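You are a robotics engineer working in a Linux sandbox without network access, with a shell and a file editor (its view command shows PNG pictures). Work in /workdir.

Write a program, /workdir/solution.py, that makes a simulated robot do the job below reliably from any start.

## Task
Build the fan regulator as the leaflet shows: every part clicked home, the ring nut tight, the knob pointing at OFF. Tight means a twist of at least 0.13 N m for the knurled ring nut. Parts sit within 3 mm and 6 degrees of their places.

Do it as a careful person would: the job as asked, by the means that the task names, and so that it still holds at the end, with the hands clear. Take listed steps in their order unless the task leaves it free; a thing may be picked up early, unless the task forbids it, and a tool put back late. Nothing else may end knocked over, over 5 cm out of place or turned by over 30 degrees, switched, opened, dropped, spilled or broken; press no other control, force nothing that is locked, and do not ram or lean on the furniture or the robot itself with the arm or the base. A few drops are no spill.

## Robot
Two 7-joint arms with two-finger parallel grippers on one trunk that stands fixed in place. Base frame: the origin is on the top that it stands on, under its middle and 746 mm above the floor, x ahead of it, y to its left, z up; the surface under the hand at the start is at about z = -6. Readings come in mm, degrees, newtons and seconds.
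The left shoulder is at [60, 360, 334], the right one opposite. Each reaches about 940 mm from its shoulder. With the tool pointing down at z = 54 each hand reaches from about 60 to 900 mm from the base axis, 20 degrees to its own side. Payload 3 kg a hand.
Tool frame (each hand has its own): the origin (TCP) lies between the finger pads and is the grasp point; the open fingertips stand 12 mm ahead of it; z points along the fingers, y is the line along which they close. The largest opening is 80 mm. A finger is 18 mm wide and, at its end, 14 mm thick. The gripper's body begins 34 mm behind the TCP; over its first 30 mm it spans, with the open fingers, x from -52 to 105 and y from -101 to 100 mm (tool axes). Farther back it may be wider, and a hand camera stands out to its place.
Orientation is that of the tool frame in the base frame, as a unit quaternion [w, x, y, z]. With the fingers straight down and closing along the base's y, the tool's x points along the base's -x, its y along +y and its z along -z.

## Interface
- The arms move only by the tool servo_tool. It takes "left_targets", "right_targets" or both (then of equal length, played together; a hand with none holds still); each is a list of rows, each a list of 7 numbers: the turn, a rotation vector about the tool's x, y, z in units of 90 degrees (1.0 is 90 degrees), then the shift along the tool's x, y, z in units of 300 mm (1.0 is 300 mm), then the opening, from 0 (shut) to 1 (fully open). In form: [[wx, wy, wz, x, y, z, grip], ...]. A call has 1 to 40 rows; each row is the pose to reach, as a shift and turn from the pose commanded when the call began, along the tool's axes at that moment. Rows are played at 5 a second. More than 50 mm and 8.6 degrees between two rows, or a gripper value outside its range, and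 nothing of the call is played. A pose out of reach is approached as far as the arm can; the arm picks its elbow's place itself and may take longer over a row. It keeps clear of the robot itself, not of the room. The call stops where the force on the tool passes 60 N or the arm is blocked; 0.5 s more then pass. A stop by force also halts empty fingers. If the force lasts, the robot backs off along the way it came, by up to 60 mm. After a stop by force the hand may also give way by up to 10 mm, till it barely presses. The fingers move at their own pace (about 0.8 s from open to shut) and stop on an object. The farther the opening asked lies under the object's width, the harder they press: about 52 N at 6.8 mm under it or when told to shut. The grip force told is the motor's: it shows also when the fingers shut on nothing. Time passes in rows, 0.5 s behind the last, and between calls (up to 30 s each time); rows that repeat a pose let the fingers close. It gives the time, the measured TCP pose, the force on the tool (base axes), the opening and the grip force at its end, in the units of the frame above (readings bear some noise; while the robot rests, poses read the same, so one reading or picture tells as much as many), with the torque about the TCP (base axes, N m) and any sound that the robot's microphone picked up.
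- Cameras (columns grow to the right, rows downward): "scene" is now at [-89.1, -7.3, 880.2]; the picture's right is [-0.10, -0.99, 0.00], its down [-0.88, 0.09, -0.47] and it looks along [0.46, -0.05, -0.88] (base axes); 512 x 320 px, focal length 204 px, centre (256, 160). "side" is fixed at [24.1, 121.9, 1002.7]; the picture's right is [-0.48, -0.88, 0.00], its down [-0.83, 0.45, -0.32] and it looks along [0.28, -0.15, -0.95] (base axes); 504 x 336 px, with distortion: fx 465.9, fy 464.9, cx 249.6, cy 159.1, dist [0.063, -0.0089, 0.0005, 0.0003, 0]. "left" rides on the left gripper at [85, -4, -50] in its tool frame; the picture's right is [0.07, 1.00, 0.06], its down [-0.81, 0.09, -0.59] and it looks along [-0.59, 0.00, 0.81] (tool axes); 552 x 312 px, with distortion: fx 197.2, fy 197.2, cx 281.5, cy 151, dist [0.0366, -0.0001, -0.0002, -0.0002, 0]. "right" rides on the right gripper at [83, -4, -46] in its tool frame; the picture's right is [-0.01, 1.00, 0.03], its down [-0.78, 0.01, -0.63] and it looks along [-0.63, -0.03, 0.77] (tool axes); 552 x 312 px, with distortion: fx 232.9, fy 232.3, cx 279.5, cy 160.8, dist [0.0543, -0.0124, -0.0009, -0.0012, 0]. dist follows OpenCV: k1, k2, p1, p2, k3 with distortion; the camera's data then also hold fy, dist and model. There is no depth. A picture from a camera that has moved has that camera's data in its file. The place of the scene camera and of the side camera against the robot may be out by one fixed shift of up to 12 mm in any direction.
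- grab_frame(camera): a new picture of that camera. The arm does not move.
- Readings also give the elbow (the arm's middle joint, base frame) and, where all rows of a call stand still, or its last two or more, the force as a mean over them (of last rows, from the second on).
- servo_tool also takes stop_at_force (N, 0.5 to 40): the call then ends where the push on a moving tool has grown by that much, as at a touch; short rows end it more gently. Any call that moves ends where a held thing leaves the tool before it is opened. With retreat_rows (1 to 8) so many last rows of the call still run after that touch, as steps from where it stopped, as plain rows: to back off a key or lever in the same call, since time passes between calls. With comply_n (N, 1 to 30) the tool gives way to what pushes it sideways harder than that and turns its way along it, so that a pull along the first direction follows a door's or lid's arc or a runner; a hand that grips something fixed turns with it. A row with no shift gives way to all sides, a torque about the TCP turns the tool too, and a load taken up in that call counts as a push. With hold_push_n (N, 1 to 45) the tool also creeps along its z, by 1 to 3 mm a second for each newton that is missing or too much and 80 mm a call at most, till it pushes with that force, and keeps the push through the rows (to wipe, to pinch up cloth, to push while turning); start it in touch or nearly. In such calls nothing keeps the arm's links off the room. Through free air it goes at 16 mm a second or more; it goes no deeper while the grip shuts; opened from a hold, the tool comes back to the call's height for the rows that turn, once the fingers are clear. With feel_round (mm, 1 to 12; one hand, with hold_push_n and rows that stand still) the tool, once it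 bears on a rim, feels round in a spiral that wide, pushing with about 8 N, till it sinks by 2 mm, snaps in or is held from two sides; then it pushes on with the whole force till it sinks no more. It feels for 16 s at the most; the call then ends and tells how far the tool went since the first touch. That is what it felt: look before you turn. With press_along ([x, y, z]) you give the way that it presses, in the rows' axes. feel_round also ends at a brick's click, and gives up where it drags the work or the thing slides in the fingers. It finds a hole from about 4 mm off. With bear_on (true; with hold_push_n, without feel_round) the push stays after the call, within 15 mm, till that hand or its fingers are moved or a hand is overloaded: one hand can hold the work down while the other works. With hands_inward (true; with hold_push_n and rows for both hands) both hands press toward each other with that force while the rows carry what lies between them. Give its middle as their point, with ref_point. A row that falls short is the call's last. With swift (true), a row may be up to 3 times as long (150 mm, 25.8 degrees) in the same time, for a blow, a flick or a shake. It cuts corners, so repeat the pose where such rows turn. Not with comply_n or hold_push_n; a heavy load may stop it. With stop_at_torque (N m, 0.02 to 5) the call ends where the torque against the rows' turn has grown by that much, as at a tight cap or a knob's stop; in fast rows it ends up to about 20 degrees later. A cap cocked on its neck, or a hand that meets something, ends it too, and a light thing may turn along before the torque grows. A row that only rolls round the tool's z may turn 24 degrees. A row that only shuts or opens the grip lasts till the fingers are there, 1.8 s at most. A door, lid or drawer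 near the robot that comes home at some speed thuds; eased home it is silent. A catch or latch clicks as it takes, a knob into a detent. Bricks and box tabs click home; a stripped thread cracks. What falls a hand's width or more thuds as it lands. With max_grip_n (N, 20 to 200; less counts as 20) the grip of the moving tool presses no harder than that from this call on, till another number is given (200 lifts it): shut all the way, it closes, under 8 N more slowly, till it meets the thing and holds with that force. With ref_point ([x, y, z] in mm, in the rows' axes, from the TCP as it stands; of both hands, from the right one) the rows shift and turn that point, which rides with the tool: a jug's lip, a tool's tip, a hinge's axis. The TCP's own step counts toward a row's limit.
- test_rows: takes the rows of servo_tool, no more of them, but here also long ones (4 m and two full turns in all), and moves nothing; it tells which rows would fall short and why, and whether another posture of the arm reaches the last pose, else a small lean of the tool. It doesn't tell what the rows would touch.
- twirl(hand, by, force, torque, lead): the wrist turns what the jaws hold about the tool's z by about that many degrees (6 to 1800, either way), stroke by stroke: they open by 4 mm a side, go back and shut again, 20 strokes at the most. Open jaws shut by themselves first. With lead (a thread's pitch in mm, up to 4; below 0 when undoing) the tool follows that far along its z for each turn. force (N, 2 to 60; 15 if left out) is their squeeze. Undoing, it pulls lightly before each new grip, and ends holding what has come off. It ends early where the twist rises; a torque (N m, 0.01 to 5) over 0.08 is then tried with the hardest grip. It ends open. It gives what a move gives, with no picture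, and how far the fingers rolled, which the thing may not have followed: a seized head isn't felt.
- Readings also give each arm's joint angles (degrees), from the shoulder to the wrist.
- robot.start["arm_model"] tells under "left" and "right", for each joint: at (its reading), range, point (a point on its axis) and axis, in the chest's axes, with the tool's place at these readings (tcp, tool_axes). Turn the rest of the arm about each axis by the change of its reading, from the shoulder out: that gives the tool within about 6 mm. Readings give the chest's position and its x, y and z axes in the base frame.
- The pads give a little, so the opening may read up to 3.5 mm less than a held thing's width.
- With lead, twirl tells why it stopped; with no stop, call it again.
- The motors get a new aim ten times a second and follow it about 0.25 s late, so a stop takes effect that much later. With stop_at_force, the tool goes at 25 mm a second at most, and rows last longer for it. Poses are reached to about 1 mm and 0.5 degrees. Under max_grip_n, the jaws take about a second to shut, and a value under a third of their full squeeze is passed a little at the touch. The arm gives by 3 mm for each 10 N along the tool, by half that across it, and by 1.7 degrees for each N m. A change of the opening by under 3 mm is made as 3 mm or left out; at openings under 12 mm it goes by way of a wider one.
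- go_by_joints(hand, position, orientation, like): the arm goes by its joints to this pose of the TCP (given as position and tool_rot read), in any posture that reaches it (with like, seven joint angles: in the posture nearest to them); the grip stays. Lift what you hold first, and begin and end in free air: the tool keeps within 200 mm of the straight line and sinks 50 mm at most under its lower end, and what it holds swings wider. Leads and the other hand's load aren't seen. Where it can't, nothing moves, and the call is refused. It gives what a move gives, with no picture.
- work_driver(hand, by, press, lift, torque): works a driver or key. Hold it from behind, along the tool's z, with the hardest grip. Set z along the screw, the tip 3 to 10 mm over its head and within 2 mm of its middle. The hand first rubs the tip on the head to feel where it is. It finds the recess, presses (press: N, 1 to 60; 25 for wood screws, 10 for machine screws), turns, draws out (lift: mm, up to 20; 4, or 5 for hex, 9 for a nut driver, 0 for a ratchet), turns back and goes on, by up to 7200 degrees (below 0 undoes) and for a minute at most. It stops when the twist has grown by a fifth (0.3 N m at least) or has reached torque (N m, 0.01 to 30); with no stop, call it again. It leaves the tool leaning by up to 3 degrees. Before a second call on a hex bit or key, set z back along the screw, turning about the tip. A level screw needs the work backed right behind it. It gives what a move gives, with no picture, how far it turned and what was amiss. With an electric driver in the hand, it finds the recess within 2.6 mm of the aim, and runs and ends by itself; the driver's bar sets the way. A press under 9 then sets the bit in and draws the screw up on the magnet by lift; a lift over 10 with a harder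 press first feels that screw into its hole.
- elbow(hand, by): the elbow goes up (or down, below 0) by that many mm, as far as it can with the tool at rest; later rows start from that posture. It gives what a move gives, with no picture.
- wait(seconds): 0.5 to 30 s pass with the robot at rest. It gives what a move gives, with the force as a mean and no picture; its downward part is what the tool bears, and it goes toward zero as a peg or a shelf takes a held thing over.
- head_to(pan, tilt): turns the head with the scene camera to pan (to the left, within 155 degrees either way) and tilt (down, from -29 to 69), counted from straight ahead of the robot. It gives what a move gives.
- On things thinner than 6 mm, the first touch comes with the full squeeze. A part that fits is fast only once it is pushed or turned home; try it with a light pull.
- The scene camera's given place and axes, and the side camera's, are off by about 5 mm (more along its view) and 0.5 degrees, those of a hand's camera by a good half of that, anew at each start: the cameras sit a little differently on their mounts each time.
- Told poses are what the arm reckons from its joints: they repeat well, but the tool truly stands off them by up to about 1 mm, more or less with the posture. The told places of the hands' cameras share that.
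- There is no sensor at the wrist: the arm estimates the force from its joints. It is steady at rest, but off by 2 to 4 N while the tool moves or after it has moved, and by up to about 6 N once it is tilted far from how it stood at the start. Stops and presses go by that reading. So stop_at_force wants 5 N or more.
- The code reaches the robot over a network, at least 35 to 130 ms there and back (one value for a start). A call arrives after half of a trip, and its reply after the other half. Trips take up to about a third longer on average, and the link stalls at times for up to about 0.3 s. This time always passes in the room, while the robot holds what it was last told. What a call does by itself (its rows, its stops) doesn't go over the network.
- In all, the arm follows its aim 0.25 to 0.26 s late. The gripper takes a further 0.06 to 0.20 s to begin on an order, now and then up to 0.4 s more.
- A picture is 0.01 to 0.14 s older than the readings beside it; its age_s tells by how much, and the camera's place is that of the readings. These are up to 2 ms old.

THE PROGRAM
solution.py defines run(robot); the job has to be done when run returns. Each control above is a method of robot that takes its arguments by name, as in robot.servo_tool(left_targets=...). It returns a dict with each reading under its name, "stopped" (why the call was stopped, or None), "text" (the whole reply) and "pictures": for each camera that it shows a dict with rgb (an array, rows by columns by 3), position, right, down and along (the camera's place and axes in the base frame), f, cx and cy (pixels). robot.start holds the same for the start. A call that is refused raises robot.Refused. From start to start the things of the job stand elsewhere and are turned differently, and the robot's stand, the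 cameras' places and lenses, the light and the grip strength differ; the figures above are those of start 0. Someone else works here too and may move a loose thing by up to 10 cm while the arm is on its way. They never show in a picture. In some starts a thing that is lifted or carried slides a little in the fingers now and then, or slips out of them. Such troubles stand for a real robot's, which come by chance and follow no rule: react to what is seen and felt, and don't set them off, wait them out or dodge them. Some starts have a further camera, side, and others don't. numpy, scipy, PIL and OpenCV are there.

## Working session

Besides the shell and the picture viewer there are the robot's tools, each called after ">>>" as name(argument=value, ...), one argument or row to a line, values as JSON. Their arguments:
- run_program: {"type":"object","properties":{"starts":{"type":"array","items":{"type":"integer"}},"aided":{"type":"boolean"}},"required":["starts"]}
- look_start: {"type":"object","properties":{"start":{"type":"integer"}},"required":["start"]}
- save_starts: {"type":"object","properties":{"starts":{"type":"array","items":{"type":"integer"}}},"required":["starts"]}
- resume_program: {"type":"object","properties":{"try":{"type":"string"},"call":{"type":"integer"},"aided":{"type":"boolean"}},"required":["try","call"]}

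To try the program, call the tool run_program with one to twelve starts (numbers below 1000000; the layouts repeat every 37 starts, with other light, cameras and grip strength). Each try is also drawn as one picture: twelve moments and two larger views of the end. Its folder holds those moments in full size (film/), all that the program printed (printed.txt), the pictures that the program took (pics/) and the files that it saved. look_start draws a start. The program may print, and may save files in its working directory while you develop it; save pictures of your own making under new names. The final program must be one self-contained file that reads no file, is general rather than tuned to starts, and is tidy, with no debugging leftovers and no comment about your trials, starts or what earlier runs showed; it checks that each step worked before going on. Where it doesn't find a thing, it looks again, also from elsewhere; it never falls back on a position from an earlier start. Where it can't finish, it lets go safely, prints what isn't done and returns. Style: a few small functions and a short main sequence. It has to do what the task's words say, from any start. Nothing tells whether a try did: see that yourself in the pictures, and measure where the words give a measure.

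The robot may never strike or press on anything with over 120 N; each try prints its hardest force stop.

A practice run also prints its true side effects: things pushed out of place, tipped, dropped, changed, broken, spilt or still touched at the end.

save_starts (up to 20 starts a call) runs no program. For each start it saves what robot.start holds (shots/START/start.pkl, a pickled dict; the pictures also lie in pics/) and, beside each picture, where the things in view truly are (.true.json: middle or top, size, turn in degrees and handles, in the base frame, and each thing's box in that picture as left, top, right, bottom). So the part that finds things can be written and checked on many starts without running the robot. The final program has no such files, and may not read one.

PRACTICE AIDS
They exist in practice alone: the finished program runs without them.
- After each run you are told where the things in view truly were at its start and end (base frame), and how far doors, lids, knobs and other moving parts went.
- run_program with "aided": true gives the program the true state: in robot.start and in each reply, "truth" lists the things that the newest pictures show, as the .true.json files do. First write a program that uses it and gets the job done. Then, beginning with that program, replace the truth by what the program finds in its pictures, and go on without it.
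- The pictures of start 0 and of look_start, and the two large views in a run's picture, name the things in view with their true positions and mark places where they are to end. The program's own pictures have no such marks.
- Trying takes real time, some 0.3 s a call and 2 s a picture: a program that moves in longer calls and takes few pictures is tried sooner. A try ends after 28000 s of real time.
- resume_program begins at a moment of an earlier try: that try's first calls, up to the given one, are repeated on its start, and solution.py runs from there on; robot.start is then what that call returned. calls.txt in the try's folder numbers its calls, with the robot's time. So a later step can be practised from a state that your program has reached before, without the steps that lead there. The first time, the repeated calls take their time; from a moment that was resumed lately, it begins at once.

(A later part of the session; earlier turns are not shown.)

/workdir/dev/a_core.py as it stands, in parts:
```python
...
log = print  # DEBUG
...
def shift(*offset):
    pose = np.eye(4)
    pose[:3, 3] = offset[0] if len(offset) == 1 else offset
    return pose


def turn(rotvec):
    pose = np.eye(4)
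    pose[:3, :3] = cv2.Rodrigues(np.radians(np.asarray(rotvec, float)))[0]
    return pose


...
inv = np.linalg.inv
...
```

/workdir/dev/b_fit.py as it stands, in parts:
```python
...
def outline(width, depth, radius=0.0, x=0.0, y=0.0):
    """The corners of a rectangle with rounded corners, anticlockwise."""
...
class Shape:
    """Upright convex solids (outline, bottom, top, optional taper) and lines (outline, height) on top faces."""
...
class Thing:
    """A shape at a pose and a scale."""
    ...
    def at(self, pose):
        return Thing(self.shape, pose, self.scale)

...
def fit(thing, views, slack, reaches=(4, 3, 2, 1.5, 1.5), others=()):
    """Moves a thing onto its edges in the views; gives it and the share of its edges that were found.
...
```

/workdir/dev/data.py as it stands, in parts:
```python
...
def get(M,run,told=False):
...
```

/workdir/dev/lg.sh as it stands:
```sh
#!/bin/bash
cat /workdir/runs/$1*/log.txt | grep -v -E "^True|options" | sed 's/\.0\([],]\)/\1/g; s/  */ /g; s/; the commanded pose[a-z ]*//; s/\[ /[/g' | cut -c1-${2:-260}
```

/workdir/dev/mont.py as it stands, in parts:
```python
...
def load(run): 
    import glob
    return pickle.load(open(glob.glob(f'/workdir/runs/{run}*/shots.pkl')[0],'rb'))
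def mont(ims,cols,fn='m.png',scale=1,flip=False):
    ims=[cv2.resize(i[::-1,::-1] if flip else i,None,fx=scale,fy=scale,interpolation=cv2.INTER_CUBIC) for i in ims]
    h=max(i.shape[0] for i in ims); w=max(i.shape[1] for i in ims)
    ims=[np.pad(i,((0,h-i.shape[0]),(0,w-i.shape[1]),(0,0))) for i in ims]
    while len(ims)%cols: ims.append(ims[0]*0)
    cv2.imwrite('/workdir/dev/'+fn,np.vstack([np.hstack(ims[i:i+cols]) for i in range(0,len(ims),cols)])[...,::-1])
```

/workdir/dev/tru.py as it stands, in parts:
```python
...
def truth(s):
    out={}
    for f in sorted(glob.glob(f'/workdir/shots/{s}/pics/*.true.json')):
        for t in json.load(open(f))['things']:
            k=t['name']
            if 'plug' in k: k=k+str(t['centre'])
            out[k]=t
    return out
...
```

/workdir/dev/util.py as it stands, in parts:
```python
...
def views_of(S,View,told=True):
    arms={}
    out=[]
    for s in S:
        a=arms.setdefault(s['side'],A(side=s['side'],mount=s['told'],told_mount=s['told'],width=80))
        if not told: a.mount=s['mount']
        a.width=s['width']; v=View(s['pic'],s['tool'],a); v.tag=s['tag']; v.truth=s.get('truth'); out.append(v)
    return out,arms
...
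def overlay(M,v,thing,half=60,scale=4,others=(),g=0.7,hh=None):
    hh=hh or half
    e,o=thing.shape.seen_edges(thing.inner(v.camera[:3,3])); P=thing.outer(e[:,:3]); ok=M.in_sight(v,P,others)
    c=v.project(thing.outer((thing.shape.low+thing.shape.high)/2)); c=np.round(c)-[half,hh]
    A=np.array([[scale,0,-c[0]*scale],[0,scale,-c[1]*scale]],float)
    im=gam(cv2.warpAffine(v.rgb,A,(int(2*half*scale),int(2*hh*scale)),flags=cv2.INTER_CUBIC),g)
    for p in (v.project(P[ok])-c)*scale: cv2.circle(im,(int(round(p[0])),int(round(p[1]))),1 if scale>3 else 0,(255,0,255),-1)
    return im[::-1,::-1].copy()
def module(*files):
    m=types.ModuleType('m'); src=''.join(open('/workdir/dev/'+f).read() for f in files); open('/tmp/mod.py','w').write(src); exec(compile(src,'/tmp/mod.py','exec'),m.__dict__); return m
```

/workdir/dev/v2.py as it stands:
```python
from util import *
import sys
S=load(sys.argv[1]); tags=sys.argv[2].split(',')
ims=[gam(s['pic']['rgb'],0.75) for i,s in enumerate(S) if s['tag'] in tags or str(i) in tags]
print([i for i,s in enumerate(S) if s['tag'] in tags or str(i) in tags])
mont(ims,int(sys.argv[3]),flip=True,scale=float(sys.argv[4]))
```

View /workdir/runs/019_start0/film.png

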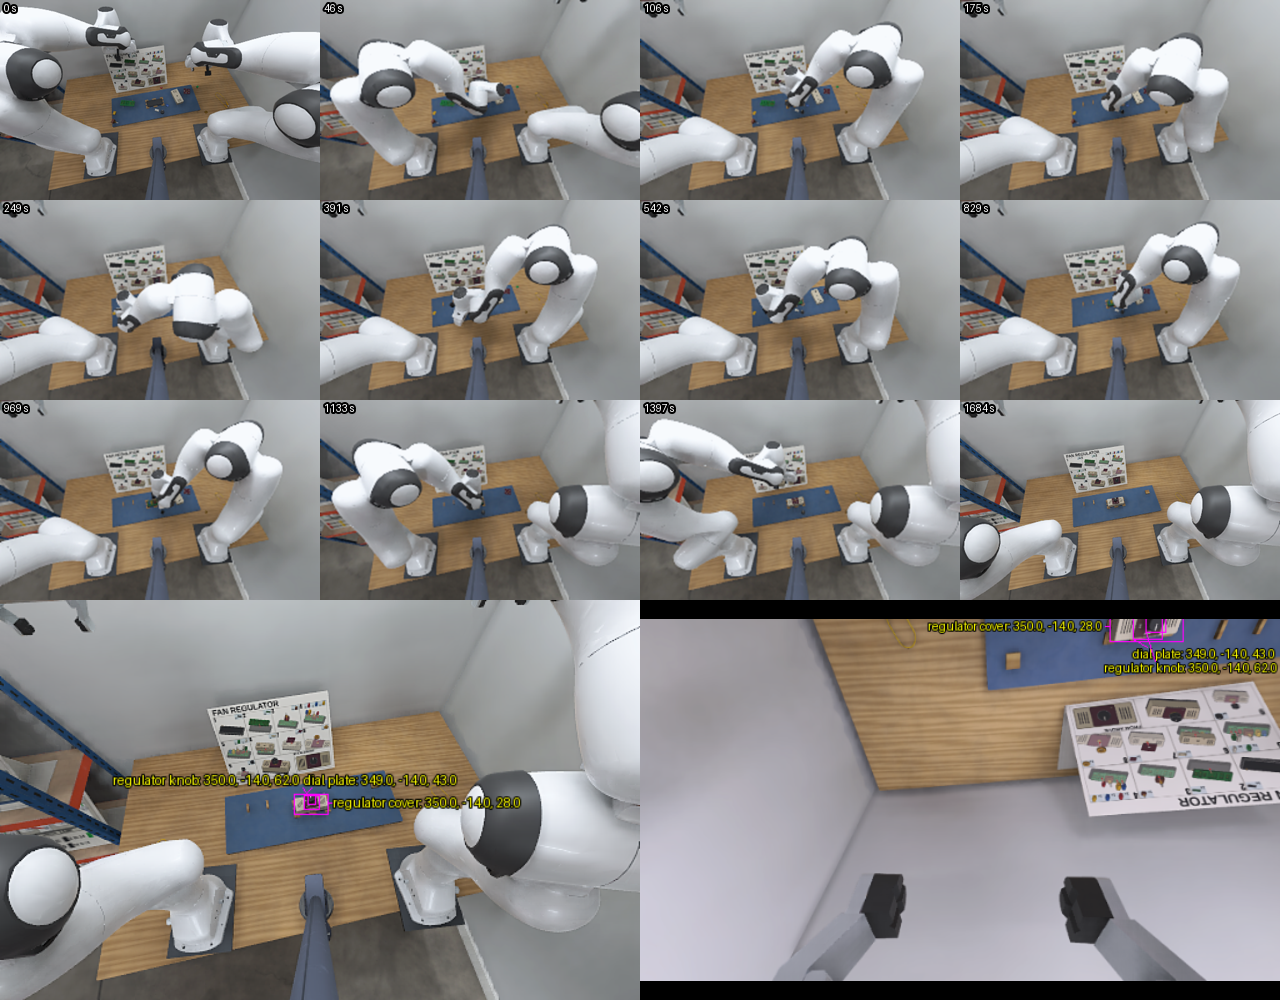

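```bash
cd /workdir/dev && ./lg.sh 019_start1 200 | grep -v " short "
```

```text
mat q0.57 [361.69 -91.48 7.84] leaflet q0.58 [616.62 -86.24 168.32] [[612, -84, 130], -84, 0, [-2, 263]]
calibrated left 10 q0.66 [357.95 -90.27 8.65] 0.946 [1.88 -2.29 1.38] [[358, -90, 18], -83, 0, [9, 28]]
calibrated right 10 q0.65 [358.03 -89.56 9.1 ] 0.947 [3.47 1.93 1.25] [[358, -90, 18], -83, 0, [9, 28]]
 stock cover [0.87, 0.02, 0.01, 0.01] err [0.6 -0. -0.2] tilt 0/0 yaw 0
 stock circuit board [0.63] err [0.2 0.1 0.1] tilt 0/0 yaw -0
 stock knob [0.67, 0.18, 0.04, -0] err [0.3 0.4 0.6] tilt 0/0 yaw -3
 stock rotary switch [0.24, 0.65, 0.05] err [-0.3 -0.2 -0.2] tilt 90/90
 stock dial plate [0.75] err [0.9 -0.1 -0.5] tilt 0/0 yaw -0
 stock large capacitor [0.78, 0.09, 0.04, 0.04] err [-0.1 0.2 -0.3] tilt 90/90
 stock ceramic resistor [0.83, 0.21, 0.21] err [0.3 0.6 0. ] tilt 90/90
 stock ring nut [0.92, 0, 0.23, 0.05] err [-0.1 -0.2 0.1] tilt 0/0 yaw 133
 stock medium capacitor [0.56, 0, 0, 0] err [0.1 -0. -0.1] tilt 90/90
 stock terminal block [0.8, 0.09, -0.02, 0] err [-0.3 0.1 -0.2] tilt 90/90
 stock small capacitor [0.75, 0, 0.09, 0.08] err [0.3 0.3 -0.4] tilt 90/90
circuit board t127 call 85
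 locate ['r20', 'r21', 'r22'] q0.87 a0.84 err [0.3 0.1 0.2] tilt 0/0 yaw -0
 picked right tilt 0->0 cost -7.8 FINAL w 44.5/45.4 [1.1 0.5 -0.5] t171
 load 23 q0.82/0.82 [0.06 0.14 -0.19] [-0.03 -0.28 0.03] err [-0.1 0.3 -0.3] tilt 1/1 yaw 0
 host q0.49 [-0.36 0.15 0. ] [-0.04]
 load 24 q0.82/0.82 [-0.01 0.06 0.02] [-0.04 -0.02 -0.02] err [-0.3 0.2 -0. ] tilt 0/0 yaw 0
 host q0.57 [0.12 -0.26 0. ] [0.04]
 touch [-0.86 0.45 1.27] [0.5 -0.5 1.5] 25 err [-0.2 -0.7 -0.7] tilt 0/0 yaw 0
 press 33.7/6 32.6/12 snap
 SEATED circuit board 26 q0.91 [0.84 0.24 0. ] [-0.14 0.02 -0.05] snap err [-0.2 -0.7 0.3] tilt 0/0 yaw 0
rotary switch t186 call 115
 locate ['r27', 'r28', 'r29'] q0.47 a0.87 err [-0.2 0.2 -0. ] tilt 90/90
 picked right tilt 0->0 cost 1.9 w 16.0/17.0 [-1.9 0.3 0.1] t214
 put down [-0.54 0.04 0.13] [0.8 -1.4 -0.2] 15.8
 locate ['r30', 'r31', 'r32'] q0.59 a0.96 err [0.4 0.7 -0.2] tilt 90/90
 picked right tilt 25->50 cost -3.5 w 28.4/28.4 [-0.8 -0.9 -2.5] t249
 put down [0.3 0.44 0.03] [-2.3 -2.5 -4.9] 28.4
 locate ['r33', 'r34', 'r35'] q0.52 a0.67 err [0.2 0.4 -0.8] tilt 0/0 yaw 179
 picked right tilt 0->-0 cost -7.9 FINAL w 27.5/28.4 [0.4 -0.2 -1. ] t298
 load 36 q0.57/0.61 [-0.49 0.01 0.11] [0.13 2.08 -0.06] err [-0.4 1.3 0.5] tilt 2/0 yaw 179
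 host q0.91 [0.58 0.53 0. ] [-0.06]
 load 37 q0.59/0.60 [-0.25 -0.02 0.11] [0.02 0.41 -0.07] err [-0.3 1.6 -0.5] tilt 1/2 yaw 180
 host q0.88 [0.27 -0.25 0. ] [-0.11]
 touch [0.39 0.05 1.46] [0. -0.1 2. ] 38 err [-0.3 1.6 -1.5] tilt 0/2 yaw 179
 press 43.2/5 43.0/15 41.9/17 snap
 SEATED rotary switch 39 q0.61 [-0.12 0.32 -0.32] [0.35 0.49 0.65] snap err [-0.3 0.6 0.5] tilt 0/0 yaw -180
small capacitor t319 call 196
 locate ['r40', 'r41', 'r42'] q0.75 a0.84 err [0.2 0.2 -0.2] tilt 90/90
 picked right tilt 0->-0 cost 0.2 w 15.8/17.0 [-0.8 -0.4 -0.5] t351
 put down [-0.02 -0.25 -0. ] [-0.3 -0.1 -0.3] 15.8
 locate ['r43', 'r44', 'r45'] q0.75 a0.83 err [-0.1 0.4 -0.6] tilt 90/90
 picked right tilt 50->-25 cost -2.7 w 15.8/17.0 [-0.1 -2.5 -1.1] t382
 put down [-0.3 -0.14 -0.25] [0.9 -1.6 -0.3] 15.8
 locate ['r46', 'r47', 'r48'] q0.69 a0.92 err [0.2 0.2 -0.4] tilt 0/0 yaw -1
 picked right tilt 0->-0 cost -7.6 FINAL w 16.0/17.0 [-0.3 -1.2 -2.3] t427
 load 49 q0.63/0.90 [-2.09 0. 1.51] [-0.01 4.13 0.01] err [0.3 2.3 -1.3] tilt 4/0 yaw -1
 host q0.91 [0.05 -1.23 0. ] [0.09]
 load 50 q0.77/0.84 [0.15 0. -0.08] [-0.01 0.07 0.01] err [-0.5 1.9 -0.8] tilt 0/4 yaw -1
 host q0.82 [-0.03 0.17 0. ] [0.13]
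 touch [-0.65 0.02 2.77] [-0.7 0.2 -0.5] 51 err [-0.4 2. -3.5] tilt 0/4 yaw -1
 press 45.5/5 45.4/14 45.4/20 45.4/28 45.3/34 45.3/42 45.0/46 42.8/47 NO CLICK
 press 46.0/6 46.0/11 45.8/17 45.7/25 45.6/31 45.6/40 45.5/46 45.4/54 NO CLICK
 SEATED small capacitor 52 q0.57 [0.77 0.1 0.41] [-0.11 0.67 0.53] NO CLICK err [-0.4 -2. -0.5] tilt 0/90 yaw -7
medium capacitor t470 call 296
 locate ['r53', 'r54', 'r55'] q0.82 a0.79 err [0.3 0.1 -0.7] tilt 90/90
 picked right tilt 25->50 cost -3.3 w 19.6/20.8 [-1.1 1.2 0.5] t499
 put down [0.57 0.06 0.1 ] [-3.1 -0.6 -2.2] 19.6
 locate ['r56', 'r57', 'r58'] q0.71 a0.92 err [-0.3 -0.3 -0.7] tilt 0/0 yaw -0
 picked right tilt 0->-0 cost -7.7 FINAL w 19.6/20.8 [-0.6 0.1 -3. ] t543
 load 59 q0.70/0.90 [-1.99 0.01 1.16] [-0.01 2.98 0.02] err [0.3 1.7 -1.4] tilt 3/0 yaw 0
 host q0.91 [0.15 0.43 0. ] [-0.13]
 load 60 q0.81/0.83 [-0.09 0.01 0.05] [-0. -0.08 0.01] err [-0.1 2.6 -0.9] tilt 0/4 yaw 0
 host q0.83 [-0.07 0.36 0. ] [0.07]
 touch [-0.03 -0.31 2.86] [-0.7 0.7 0.9] 61 err [-0.7 2.6 -3.6] tilt 0/4 yaw -180
 press 46.2/6 46.2/14 46.1/20 46.1/28 46.1/34 45.8/40 45.2/42 44.0/43 42.8/48 NO CLICK
 press 51.6/7 50.8/11 snap
 SEATED medium capacitor 62 q0.90 [0.14 0.06 -1.04] [-0.01 -0.27 -179.27] snap err [-0.7 0.6 0.4] tilt 0/0 yaw 179
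large capacitor t581 call 378
 locate ['r63', 'r64', 'r65'] q0.80 a0.79 err [0.3 0.5 -0.7] tilt 90/90
 picked right tilt 25->50 cost -3.4 w 24.5/25.6 [-1.2 -0.1 -0.3] t609
 put down [0.2 -0.2 -0.06] [-1.4 0.6 -3.7] 24.5
 locate ['r66', 'r67', 'r68'] q0.78 a0.55 err [-0.5 -0. -0.8] tilt 0/0 yaw 0
 picked right tilt 0->0 cost -7.8 FINAL w 24.5/25.6 [0.1 -0.2 -1.3] t649
 load 69 q0.69/0.86 [-1.73 0.02 0.96] [-0.04 -1.09 0.04] err [-0.1 1.4 -1.3] tilt 1/0 yaw 0
 host q0.83 [0.41 -0.5 0. ] [-0.04]
 load 70 q0.66/0.67 [0.05 0.02 0.02] [-0.02 -0.26 0.03] err [-0.1 1.6 -1.1] tilt 0/1 yaw 1
 host q0.85 [0.05 0.07 0. ] [-0.05]
 touch [-0.18 -0.01 2.65] [1.3 -0.1 -1. ] 71 err [-0. 2.3 -3.7] tilt 0/2 yaw -180
 press 45.6/4 45.6/12 45.7/18 45.7/26 45.7/32 45.6/40 45.4/46 45.0/54 NO CLICK
 press 55.2/3 55.0/12 54.9/18 54.8/26 53.9/28 49.6/24 49.5/32 49.5/38 49.4/47 pop
 SEATED large capacitor 72 q0.57 [0.13 0.21 1.01] [-0.18 -0.36 -179.39] pop err [-0. -0.7 -0.7] tilt 0/90 yaw 0
terminal block t692 call 456
 locate ['l73', 'l74', 'l75'] q0.75 a0.95 err [0.2 -0.4 -1.3] tilt 90/90
 picked left tilt 25->50 cost -3.3 w 17.8/18.9 [-2.1 1.9 -0.3] t726
 put down [-0.24 -0.24 0.11] [-2.1 -1.5 0.5] 17.8
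 locate ['l76', 'l77', 'l78'] q0.73 a0.78 err [0.4 -0.2 -0.1] tilt 0/0 yaw -180
 picked left tilt 0->-0 cost -7.7 FINAL w 17.8/18.9 [-0.1 -0.6 1.1] t774
 load 79 q0.59/0.67 [0.08 -0.01 0.02] [-0. 0.15 -0.01] err [-0. -0.1 -0.7] tilt 0/0 yaw -179
 host q0.93 [0.32 0.01 0. ] [0.09]
 load 80 q0.59/0.60 [-0.02 -0.02 -0.07] [-0. 0.29 -0.01] err [-0.3 -0.3 -0.4] tilt 0/0 yaw -179
 host q0.89 [-0.13 -0.51 0. ] [-0.]
 touch [-0.05 0.2 1.3 ] [-1.5 -0.1 2.1] 81 err [0.3 -0.2 -2. ] tilt 0/0 yaw -180
 press 42.9/6 42.6/13 41.8/16 snap
 SEATED terminal block 82 q0.77 [0.14 -0.02 0.13] [-0.16 0.1 -0.1 ] snap err [0.3 -0.2 -1. ] tilt 0/0 yaw -180
ceramic resistor t798 call 520
 locate ['l83', 'l84', 'l85'] q0.85 a0.92 err [0.2 0. -0.9] tilt 90/90
 picked left tilt 0->0 cost 0.1 w 14.0/15.1 [-0.9 -0.6 1.4] t828
 put down [-0.2 0.76 0.08] [-1.8 0.4 1.4] 14.0
 locate ['l86', 'l87', 'l88'] q0.90 a1.00 err [0.2 -0.1 -0.8] tilt 90/90
 picked left tilt 25->50 cost -3.3 w 29.2/30.3 [-2.6 1. 0.5] t861
 put down [-0.27 0.19 -0.24] [-2.7 -0.7 3. ] 29.2
 locate ['l89', 'l90', 'l91'] q0.85 a0.69 err [0.4 -0.5 -0.5] tilt 0/0 yaw 180
 picked left tilt 0->-0 cost -7.6 FINAL w 29.2/30.3 [-1.2 0.7 0.1] t909
 load 92 q0.72/0.95 [-1.69 -0.02 1.23] [-0.02 4.43 0. ] err [0.6 -1.3 -1.2] tilt 4/0 yaw -180
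 host q0.92 [0.33 0.45 0. ] [0.05]
 load 93 q0.80/0.80 [0.04 -0. -0. ] [0.01 0.01 -0.01] err [0.4 -1.6 -1.9] tilt 0/4 yaw 180
 host q0.94 [-0.24 -0.27 0. ] [-0.05]
 touch [-0.23 -0.36 0.2 ] [-1.4 1. 3.3] 94 err [-0.3 -1.4 -1.5] tilt 0/5 yaw 0
 press 43.0/8 42.2/11 snap
 SEATED ceramic resistor 95 q0.90 [-0.08 0.26 -1.53] [-0.08 0.3 179.98] snap err [-0.3 -1.4 -0.5] tilt 0/0 yaw 0
cover t933 call 603
 locate ['l96', 'l97', 'l98'] q0.71 a0.74 err [0.4 -0.8 -1.1] tilt 0/0 yaw 0
 picked left tilt 32->32 cost -0.9 w 54.4/54.9 [-2.5 -0.5 -0.3] t962
 put down [-0.44 0.56 0.2 ] [-1.3 0.3 -0.3] 54.4
 locate ['l99', 'l100', 'l101'] q0.78 a0.80 err [0.2 -0.4 -0.9] tilt 0/0 yaw -0
 picked left tilt 0->0 cost -3.9 w 55.1/54.9 [-1.2 -0.2 0.7] t1008
 put down [-0.09 0.21 0.3 ] [-3.3 0.1 2.1] 54.9
 locate ['l102', 'l103', 'l104'] q0.71 a0.82 err [0.1 -0.1 -1.1] tilt 0/0 yaw -0
 picked left tilt 0->-0 cost -7.9 FINAL w 54.5/54.9 [-2. -0.7 1.6] t1045
 load 105 q0.82/0.82 [-0.18 -0.14 0.07] [-0.24 -0.02 -0.27] err [0.1 -0.5 -0.6] tilt 0/0 yaw -0
 host q0.70 [0.07 1.54 0. ] [-0.06]
 load 106 q0.83/0.83 [-0.01 -0.02 -0. ] [-0.03 -0.01 0.01] err [-0.4 0.5 -1.1] tilt 0/0 yaw 0
 host q0.66 [-0.21 0.19 0. ] [0.07]
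 touch [-0.36 -0.02 17.86] [-1.5 -1.2 -0.4] 107 err [0.3 -0.4 -19.2] tilt 0/0 yaw 0
 FEEL [0.31 -0.19 0.26] [-2.1 0.7 2.7] snap stopped in row 5 (left hand): it sank and bears again, or is held from two sides108 err [0.3 -0.4 -1.2] tilt 0/0 yaw 0
 press snap
 SEATED cover 109 q0.94 [0.04 -0.06 0.24] [-0.09 -0.02 0.11] snap err [0.3 -0.4 -1.2] tilt 0/0 yaw 0
dial plate t1064 call 687
 locate ['r110', 'r111', 'r112'] q0.72 a0.96 err [0.5 -0.1 -0.2] tilt 0/0 yaw -0
 picked right tilt 0->0 cost -7.6 FINAL w 49.7/51.1 [-0.2 0.2 -0.1] t1106
 load 113 q0.65/0.66 [-0.52 0.05 -0.28] [0.17 0.13 -0.13] err [-0.2 0.1 -0.5] tilt 0/0 yaw -1
 host q0.91 [0.34 -0.94 0. ] [0.03]
 load 114 q0.68/0.69 [-0.17 0.04 0.08] [0.02 -0.06 -0.03] err [-0.3 -0. -0.3] tilt 0/1 yaw -0
 host q0.91 [0.14 0.23 0. ] [0.04]
 touch [-0.53 1.02 12.13] [-0.7 -0.3 -0.5] 115 err [-1.2 -0.4 -12. ] tilt 0/0 yaw -1
 FEEL [-0.56 -1.1 0.63] [0.1 -0.2 1.1] stopped in row 5 (right hand): it sank and bears again, or is held from two sides116 err [0.8 -0.4 -1. ] tilt 0/0 yaw 0
 press 58.5/6 58.4/16 58.4/23 NO CLICK
 SEATED dial plate 117 q0.84 [0.74 1.05 -0.21] [-0.29 2.51 0.13] NO CLICK err [-0.2 -0.4 -1. ] tilt 0/0 yaw -1
ring nut t1134 call 730
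 locate ['l118', 'l119', 'l120'] q0.91 a0.97 err [0.5 -0.7 0.1] tilt 0/0 yaw 136
 picked left tilt 0->0 cost -7.5 FINAL w 19.4/22.3 [-2. -0.5 2.6] t1171
 load 121 q0.82/0.83 [-0.07 -0.03 -0.04] [-0.03 0.32 0. ] err [-0. 0.2 -0.5] tilt 0/0 yaw 137
 host q0.76 [-0.8 0.74 0. ] [0.16]
 load 122 q0.72/0.70 [0. -0.02 -0.01] [-0.01 0.06 0. ] err [0.6 0.3 -0.3] tilt 0/0 yaw 137
 host q0.78 [0.43 0.07 0. ] [-0.16]
 touch [-0.38 -0.23 10.01] [-1.2 -0.3 2. ] 123 err [0.4 -0.3 -10.3] tilt 0/0 yaw 81
 twirl 1080.0 None 66.5 [-0.7 -1.7 1.6] 124 [[358, -89, 57], -169, 0, [54, 61]]
 twirl 950.0 None 63.8 [-0.6 -0.7 0.5] 125 [[358, -89, 54], -40, 0, [50, 57]]
 twirl 12.0 the twist at the wrist rose to the torque asked for 63.5 [-1.4 -1. 1.3] 126 [[358, -90, 54], -56, 0, [50, 57]]
 SEATED ring nut 127 q0.59 [-0.52 0.17 2.29] [-0.1 -0.19 56.25] NO CLICK err [1.4 0.7 -2.3] tilt 0/0 yaw -27
knob t1329 call 768
 locate ['l128', 'l129', 'l130'] q0.46 a0.95 err [0.2 -0.7 -1.1] tilt 5/0 yaw -0
 picked left tilt 0->-5 cost -7.6 FINAL w 26.8/28.4 [-2.1 0.2 1.6] t1358
 load 131 q0.63/0.78 [-0.59 -0.06 1.76] [-0.08 -2.91 -0.82] err [-0.3 -0.8 -1.4] tilt 3/5 yaw 1
 host q0.83 [-0.19 -0.82 0. ] [-0.69]
 load 132 q0.86/0.86 [-0.08 -0.04 0.02] [-0.05 -0.13 0.23] err [-0.1 -0.7 -1.1] tilt 0/1 yaw 0
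 host q0.83 [-0.14 0.26 0. ] [-0.02]
 touch [0.5 -0.18 0.89] [-0.7 1. 2.4] 133 err [-1. 0.2 -2. ] tilt 0/1 yaw 1
 press 75.5/6 75.3/13 75.0/17 74.0/22 snap
 SEATED knob 134 q0.60 [0.01 -0.74 -0.74] [0.79 -0.98 -0.62] snap err [0. 0.2 0. ] tilt 0/0 yaw 1
real 1337 cpu 81 pics 135
```

```bash
cd /workdir/dev && cat mont.py && python v2.py 019_start0 52,65,75,85,99,36 2 1.3
```

```text
import pickle,numpy as np,cv2,sys
def load(run): 
    import glob
    return pickle.load(open(glob.glob(f'/workdir/runs/{run}*/shots.pkl')[0],'rb'))
def mont(ims,cols,fn='m.png',scale=1,flip=False):
    ims=[cv2.resize(i[::-1,::-1] if flip else i,None,fx=scale,fy=scale,interpolation=cv2.INTER_CUBIC) for i in ims]
    h=max(i.shape[0] for i in ims); w=max(i.shape[1] for i in ims)
    ims=[np.pad(i,((0,h-i.shape[0]),(0,w-i.shape[1]),(0,0))) for i in ims]
    while len(ims)%cols: ims.append(ims[0]*0)
    cv2.imwrite('/workdir/dev/'+fn,np.vstack([np.hstack(ims[i:i+cols]) for i in range(0,len(ims),cols)])[...,::-1])
[36, 52, 65, 75, 85, 99]
```

View /workdir/dev/m.png

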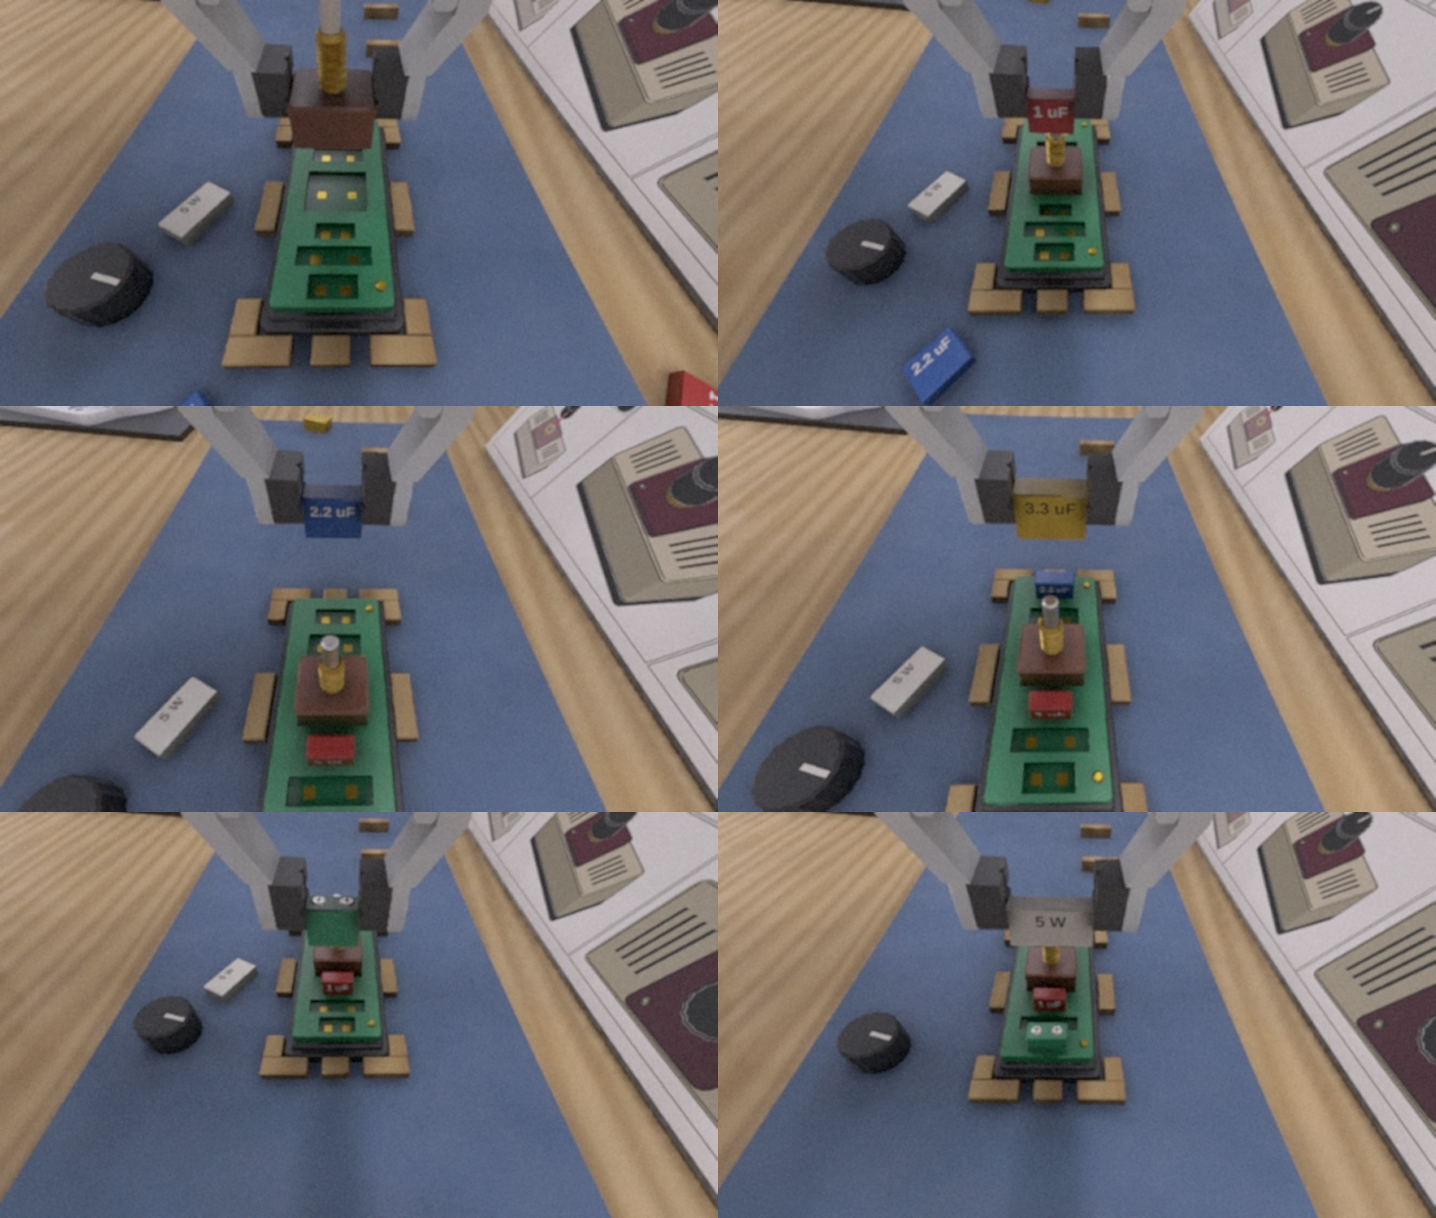

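```bash
cd /workdir/runs/019_start1 && awk '$1>=100 && $1<=116 || $1>=700 && $1<=730' spy.txt | sed 's/  */ /g; s/\[ /[/g' | cut -c1-230
```

```text
100 t173 servo_tool r {'right_targets': 3} [367.3, 116.9, 75.3] [-1.8, 0.3, -1.9] [-0.2, -0.2, -0.04] 44.5 57.0 [65, 28, -7, 123, 6, 30, -43] 
102 t175 servo_tool r {'right_targets': 8} [358.1, -90.0, 74.1] [-0.3, 1.0, -1.8] [-0.33, -0.01, 0.02] 44.5 56.8 [53, 10, -10, 155, 8, 15, -61] 
104 t177 servo_tool r {'right_targets': 3, 'stop_at_force': 8} [357.7, -89.6, 50.4] [-1.2, -0.5, -0.8] [-0.2, -0.14, 0.04] 44.5 56.6 [52, 15, -8, 154, 10, 12, -62] 
106 t178 servo_tool r {'right_targets': 1, 'stop_at_force': 8} [357.7, -89.5, 44.1] [-0.2, -0.4, -1.3] [-0.15, 0.06, 0.02] 44.5 57.1 [53, 16, -8, 154, 9, 11, -61] 
107 t180 servo_tool r {'right_targets': 8, 'stop_at_force': 6} [358.3, -88.9, 33.8] [0.5, -0.5, 1.5] [-0.25, 0.09, 0.14] 44.5 56.9 [51, 18, -6, 153, 10, 9, -62] stopped in row 6 (right hand): the force on the tool changed by as mu
109 t181 servo_tool r {'right_targets': 2} [358.5, -88.9, 33.7] [-0.5, -1.9, 6.0] [-0.22, 0.11, 0.12] 44.5 57.1 [51, 18, -6, 153, 10, 9, -62] 
110 t182 servo_tool r {'right_targets': 2} [358.6, -89.3, 32.6] [-1.7, -2.4, 12.4] [-0.33, 0.11, 0.22] 44.5 56.1 [50, 19, -6, 153, 10, 9, -63] {'heard': 'snap'}
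111 t183 servo_tool r {'right_targets': 2} [358.6, -89.3, 32.7] [0.1, -0.7, 4.1] [-0.29, 0.09, 0.23] 44.5 57.2 [50, 19, -6, 153, 10, 9, -63] 
112 t184 servo_tool r {'right_targets': 1} [358.1, -89.3, 31.4] [-0.3, -0.3, 0.7] [-0.19, -0.12, 0.18] 53.5 0.1 [50, 19, -6, 153, 10, 8, -63] 
113 t186 servo_tool r {'right_targets': 3} [357.9, -90.1, 74.7] [0.5, -0.7, -1.4] [-0.16, 0.08, -0.02] 53.5 0.0 [54, 10, -10, 155, 6, 15, -59] 
114 t187 servo_tool r {'right_targets': 1} [357.9, -89.9, 74.5] [0.5, -0.7, -1.4] [-0.17, 0.1, -0.01] 79.9 0.0 [54, 10, -10, 155, 6, 15, -59] 
702 t1099 servo_tool r {'right_targets': 24} [441.1, -350.9, 76.8] [-0.4, -1.2, -0.2] [-0.17, -0.12, 0.06] 67.0 0.1 [-4, 7, 4, 159, -4, 14, -46] 
703 t1102 servo_tool r {'right_targets': 9} [441.5, -347.1, 74.9] [1.8, -1.1, -0.6] [0.04, 0.14, -0.06] 67.0 0.1 [-12, 8, 12, 159, -6, 14, -92] 
704 t1104 servo_tool r {'right_targets': 6, 'stop_at_force': 8} [441.3, -347.3, 32.2] [0.4, 0.1, -0.3] [-0.16, -0.02, 0.11] 67.0 0.2 [-6, 17, 5, 157, -14, 7, -86] 
705 t1105 servo_tool r {'right_targets': 1} [441.2, -347.3, 33.0] [-0.3, 0.3, -0.1] [-0.19, -0.01, 0.01] 67.0 0.0 [-7, 17, 5, 157, -14, 7, -86] 
706 t1106 servo_tool r {'right_targets': 1} [441.2, -347.4, 32.9] [-0.2, 0.2, -0.1] [-0.23, -0.03, -0.01] 49.7 57.1 [-7, 17, 5, 157, -14, 7, -85] 
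707 t1108 servo_tool r {'right_targets': 3} [441.1, -347.7, 76.0] [1.3, 0.4, -1.3] [-0.15, 0.14, 0.05] 49.7 57.1 [-12, 8, 12, 159, -7, 14, -91] 
709 t1112 servo_tool r {'right_targets': 19} [359.5, -88.7, 93.5] [2.6, -0.6, -0.1] [0.14, 0.1, 0.14] 49.7 57.1 [5, 8, 34, 155, -14, 19, -135] 
711 t1113 servo_tool r {'right_targets': 1, 'stop_at_force': 8} [360.5, -88.7, 96.2] [1.5, -0.4, 0.5] [-0.02, 0.03, -0.1] 49.7 56.9 [4, 8, 35, 155, -13, 20, -136] 
712 t1114 servo_tool r {'right_targets': 1} [360.3, -89.8, 96.1] [0.7, -0.5, -0.7] [-0.1, 0.04, -0.06] 49.7 56.5 [4, 7, 35, 155, -13, 19, -135] 
713 t1115 servo_tool r {'right_targets': 1} [360.7, -88.9, 96.1] [0.4, -1.1, -1.0] [0.0, -0.02, -0.03] 49.7 57.0 [4, 8, 35, 155, -13, 20, -136] 
714 t1115 servo_tool r {'right_targets': 1} [360.5, -90.0, 95.1] [0.7, -0.8, -1.3] [0.0, 0.06, 0.01] 49.7 56.7 [4, 8, 35, 155, -14, 19, -136] 
715 t1116 servo_tool r {'right_targets': 1} [360.6, -88.7, 95.9] [0.9, -0.9, -1.0] [-0.02, 0.08, 0.16] 49.7 56.5 [4, 8, 35, 155, -13, 20, -136] 
717 t1117 servo_tool r {'right_targets': 1, 'stop_at_force': 8} [360.4, -90.0, 90.1] [1.7, 0.5, -0.6] [-0.13, 0.16, 0.13] 49.7 57.4 [5, 9, 34, 155, -16, 18, -134] 
718 t1118 servo_tool r {'right_targets': 1} [360.8, -89.3, 89.7] [1.6, 0.3, -1.0] [-0.11, 0.18, 0.12] 49.7 57.4 [5, 9, 34, 154, -16, 19, -133] 
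719 t1121 servo_tool r {'right_targets': 16, 'stop_at_force': 6} [361.7, -88.4, 70.0] [-0.7, -0.3, -0.5] [-0.01, -0.16, 0.12] 49.7 57.0 [8, 13, 29, 153, -24, 17, -128] stopped in row 10 (right hand): the force on the tool changed 
721 t1126 servo_tool r {'right_targets': 5, 'hold_push_n': 10, 'feel_round': 2.5} [359.6, -88.7, 58.5] [0.1, -0.2, 1.1] [-0.18, -0.06, 0.22] 49.7 57.7 [10, 15, 26, 153, -28, 15, -125] stopped in row 5 (right hand): it sank and bea
723 t1127 servo_tool r {'right_targets': 2} [359.7, -88.4, 58.5] [-1.1, -1.4, 6.3] [-0.2, -0.01, 0.25] 49.7 57.0 [10, 16, 26, 153, -28, 15, -125] 
724 t1128 servo_tool r {'right_targets': 2} [359.9, -88.4, 58.4] [-3.1, -3.4, 16.5] [-0.24, 0.05, 0.26] 49.7 57.1 [10, 16, 26, 153, -28, 15, -125] 
725 t1129 servo_tool r {'right_targets': 2} [360.0, -88.3, 58.4] [-4.4, -4.6, 23.1] [-0.24, 0.11, 0.26] 49.7 57.0 [10, 16, 26, 153, -28, 15, -125] 
726 t1130 servo_tool r {'right_targets': 4} [360.1, -88.2, 58.5] [-0.8, -0.8, 6.3] [-0.24, 0.0, 0.23] 49.7 56.8 [10, 16, 26, 153, -28, 15, -125] 
727 t1132 servo_tool r {'right_targets': 1} [360.1, -88.2, 58.5] [0.1, 0.4, -0.4] [-0.2, -0.09, 0.16] 58.7 0.1 [10, 16, 26, 153, -28, 15, -125] 
728 t1133 servo_tool r {'right_targets': 3} [359.6, -88.3, 92.5] [0.0, 0.4, -0.8] [-0.15, -0.02, -0.2] 58.7 0.0 [4, 8, 35, 155, -15, 19, -134] 
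729 t1134 servo_tool r {'right_targets': 1} [359.7, -88.2, 92.8] [0.3, 0.6, -0.8] [-0.15, 0.0, -0.18] 79.7 0.1 [4, 8, 36, 155, -15, 19, -134] 
```

```bash
cd /workdir/dev && cat data.py tru.py && cat > h1.py <<'E'
from util import *
M=module('a_core.py','b_fit.py','c_kit.py','d_move.py','e_see.py')
TN={'cover':'regulator cover','ring nut':'knurled ring nut','knob':'regulator knob'}
ims=[]
for run,sc,items in [('019_start0',.923,[(52,M.SMALL),(65,M.MEDIUM),(75,M.LARGE),(85,M.TERMINAL)]),('019_start1',.947,[(49,M.SMALL),(92,M.RESISTOR)])]:
    S=load(run); V,arms=views_of(S,M.View,told=False)
    for i,part in items:
        v=V[i]; t=[t for t in v.truth if t['name']==TN.get(part.name,part.name)][0]
        th=M.Thing(part.shape,M.shift(t['centre'])@M.turn(t['yaw']*M.Z)@M.shift(-part.middle*sc),sc)
        import copy; h=copy.copy(v); h.tool=np.eye(4); L=M.inv(v.tool)@th.pose; L[1,3]=0; th=th.at(L)
        a,qa=M.fit(th,[h],[.5,.1,.5,.3,1,.3],(3,2,1.5,1.5)); na=len(M.fit.debug[0])
        b,qb=M.fit(th,[h],[2,.1,4,.3,5,.3],(12,6,3,2,1.5,1.5)); nb=len(M.fit.debug[0])
        print(i,part.name,qa,na,qb,nb,a.position-th.position,b.position-th.position)
        ims+=[overlay(M,h,a,40,5,hh=30),overlay(M,h,b,40,5,hh=30)]
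mont(ims,4)
E
python h1.py
```

```text
from util import *
import tru as TR, os
RUNS=[f'017_start{s}' for s in (37,35,40,15,19,36,12,22,30,27,8,23)]
TN={'cover':'regulator cover','ring nut':'knurled ring nut','knob':'regulator knob'}
def get(M,run,told=False):
    S=load(run); V,arms=views_of(S,M.View,told=told); n=int(run.split('start')[1]); T=dict(TR.truth(n))
    first={}
    for v in V:
        for t in v.truth or []: first.setdefault(t['name'],t)
    T.update(first)
    for v in V: T={**T,**{t['name']:t for t in v.truth or []}}; v.T=T
    b=T['regulator base']; N=M.Thing(M.NEST,M.shift(*b['centre'][:2],b['foot_top_z'][0])@M.turn(b['yaw']*M.Z),b['size'][0]/128-0.005)
    return V,arms,N
import json,glob,pickle,numpy as np
def truth(s):
    out={}
    for f in sorted(glob.glob(f'/workdir/shots/{s}/pics/*.true.json')):
        for t in json.load(open(f))['things']:
            k=t['name']
            if 'plug' in k: k=k+str(t['centre'])
            out[k]=t
    return out
def start(s): return pickle.load(open(f'/workdir/shots/{s}/start.pkl','rb'))
52 small capacitor 0.6362064621142972 42 0.8896676474578151 42 [0.11 0.   0.19] [-1.6   0.02  1.99]
65 medium capacitor 0.5546199740572338 50 0.8231562977609664 50 [-0.12  0.    0.02] [-1.34  0.01  1.31]
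75 large capacitor 0.5899218375980351 65 0.8372342475888982 65 [-0.04  0.    0.27] [-1.12  0.02  1.41]
85 terminal block 0.626810877144472 47 0.8181578725029764 47 [ 0.47 -0.    0.59] [ 1.42 -0.    0.39]
49 small capacitor 0.6045247915244814 40 0.8850680064860731 40 [-0.25  0.   -0.26] [-1.65  0.01  1.2 ]
92 ceramic resistor 0.7200148798282114 77 0.9450047532608233 77 [ 0.02 -0.01  0.29] [-0.92 -0.02  1.3 ]
```

View /workdir/dev/m.png

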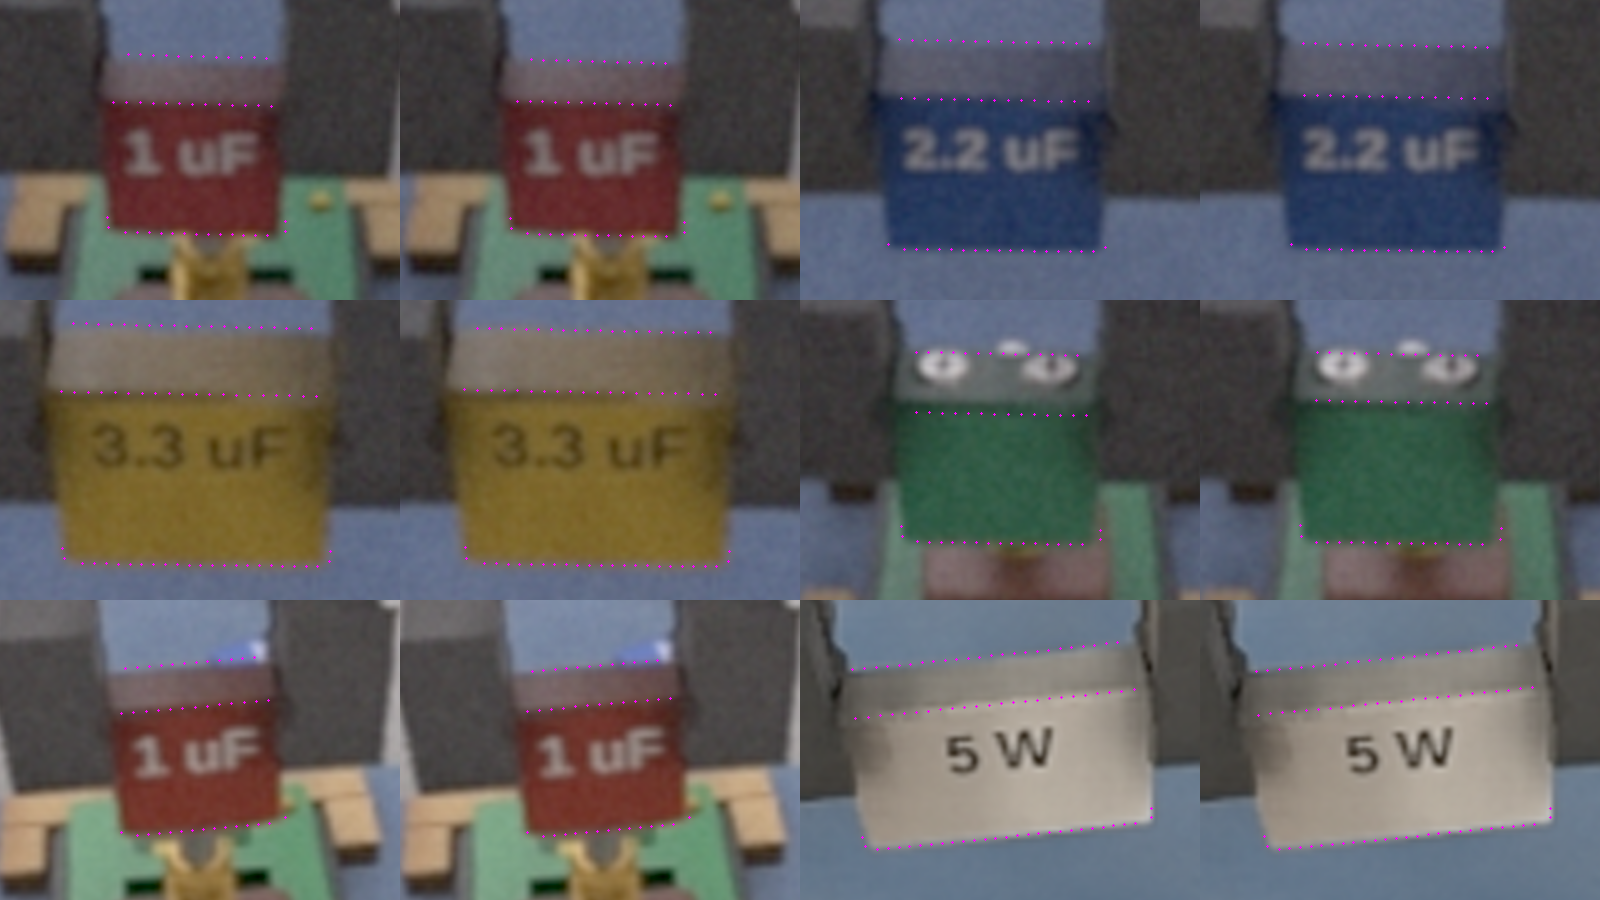

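```bash
cd /workdir/dev && export OMP_NUM_THREADS=1 && cat > h2.py <<'E'
from util import *
import tru as TR, copy
M=module('a_core.py','b_fit.py','c_kit.py','d_move.py','e_see.py')
TN={'cover':'regulator cover','ring nut':'knurled ring nut','knob':'regulator knob'}
blocks=[M.SMALL,M.MEDIUM,M.LARGE,M.TERMINAL,M.RESISTOR]
for p in blocks+[M.SWITCH]:
    r=[]
    for n in range(37):
        try: T=TR.truth(n)
        except: continue
        if p.name in T and 'regulator base' in T and T[p.name]['tilt'] in (0,90): r.append(np.sort(T[p.name]['size'])/(max(T['regulator base']['size'])/128))
    print(p.name,np.sort(p.size),np.mean(r,0),len(r))
for run,sc in [('019_start0',.923),('019_start1',.947)]:
    S=load(run); V,arms=views_of(S,M.View,told=False)
    import re
    txt=open(f'/workdir/runs/{run}/log.txt').read()
    for m in re.finditer(r"locate \['.(\d+)', '.(\d+)', '.(\d+)'\].*\n picked.*FINAL.*\n  load (\d+)",txt):
        ids=[int(g) for g in m.groups()]; part=[p for p in M.PARTS if p.name==V[ids[0]].tag][0]
        if part not in blocks: continue
        t=[t for t in V[ids[0]].truth if t['name']==part.name][0]
        out=[]
        for dw,dd,dh in [(0,0,0),(-.4,0,0),(-.8,0,0),(-.4,-.4,0),(-.8,-.8,0),(-.4,-.4,-.4),(-.8,-.4,.3)]:
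            sh=M.Shape([(M.outline(part.size[0]+dw,part.size[1]+dd),0,part.size[2]+dh)],spacing=1.2)
            th=M.Thing(sh,M.shift(t['centre'])@M.turn(t['yaw']*M.Z)@M.shift(-part.middle*sc),sc)
            a,q=M.fit(th,[V[i] for i in ids[:3]],[2,2,2,0,0,3])
            v=V[ids[3]]; t2=[t for t in v.truth if t['name']==part.name][0]
            h=copy.copy(v); h.tool=np.eye(4); L=M.inv(v.tool)@M.shift(t2['centre'])@M.turn(t2['yaw']*M.Z)@M.shift(-part.middle*sc); L[1,3]=0
            b,qb=M.fit(th.at(L),[h],[.3,.1,3,.3,.5,.3],(3,2,1.5,1.5))
            out.append('%.2f/%.2f'%(q,qb))
        print(run,part.name[:8],*out)
E
python h2.py
```

```text
small capacitor [ 8. 15. 18.] [ 8.13 15.05 18.06] 37
medium capacitor [10. 17. 22.] [ 9.98 17.02 22.11] 37
large capacitor [12. 19. 27.] [12.03 19.06 26.92] 36
terminal block [10. 15. 20.] [ 9.99 16.03 20.04] 35
ceramic resistor [ 9. 16. 32.] [ 9.05 16.03 32.01] 37
rotary switch [18. 26. 30.] [25.94 29.93 50.97] 35
019_start0 small ca 0.66/0.61 0.65/0.72 0.61/0.83 0.69/0.74 0.62/0.85 0.71/0.69 0.63/0.85
019_start0 medium c 0.64/0.52 0.67/0.64 0.62/0.71 0.68/0.63 0.60/0.71 0.68/0.63 0.62/0.74
019_start0 large ca 0.67/0.65 0.63/0.65 0.58/0.71 0.64/0.66 0.55/0.71 0.62/0.80 0.59/0.73
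019_start0 terminal 0.74/0.62 0.70/0.56 0.67/0.32 0.70/0.57 0.59/0.50 0.65/0.43 0.66/0.54
019_start0 ceramic  0.70/0.76 0.66/0.71 0.56/0.60 0.64/0.70 0.50/0.56 0.63/0.64 0.55/0.62
019_start1 small ca 0.66/0.57 0.69/0.69 0.67/0.79 0.73/0.69 0.69/0.76 0.73/0.65 0.70/0.81
019_start1 medium c 0.68/0.63 0.66/0.74 0.62/0.82 0.68/0.75 0.60/0.83 0.70/0.69 0.62/0.87
019_start1 large ca 0.76/0.67 0.75/0.73 0.69/0.79 0.76/0.74 0.65/0.81 0.77/0.80 0.70/0.81
019_start1 terminal 0.75/0.58 0.73/0.55 0.69/0.53 0.74/0.56 0.68/0.51 0.71/0.42 0.72/0.60
019_start1 ceramic  0.84/0.65 0.82/0.75 0.73/0.79 0.82/0.74 0.66/0.79 0.82/0.62 0.72/0.87
```

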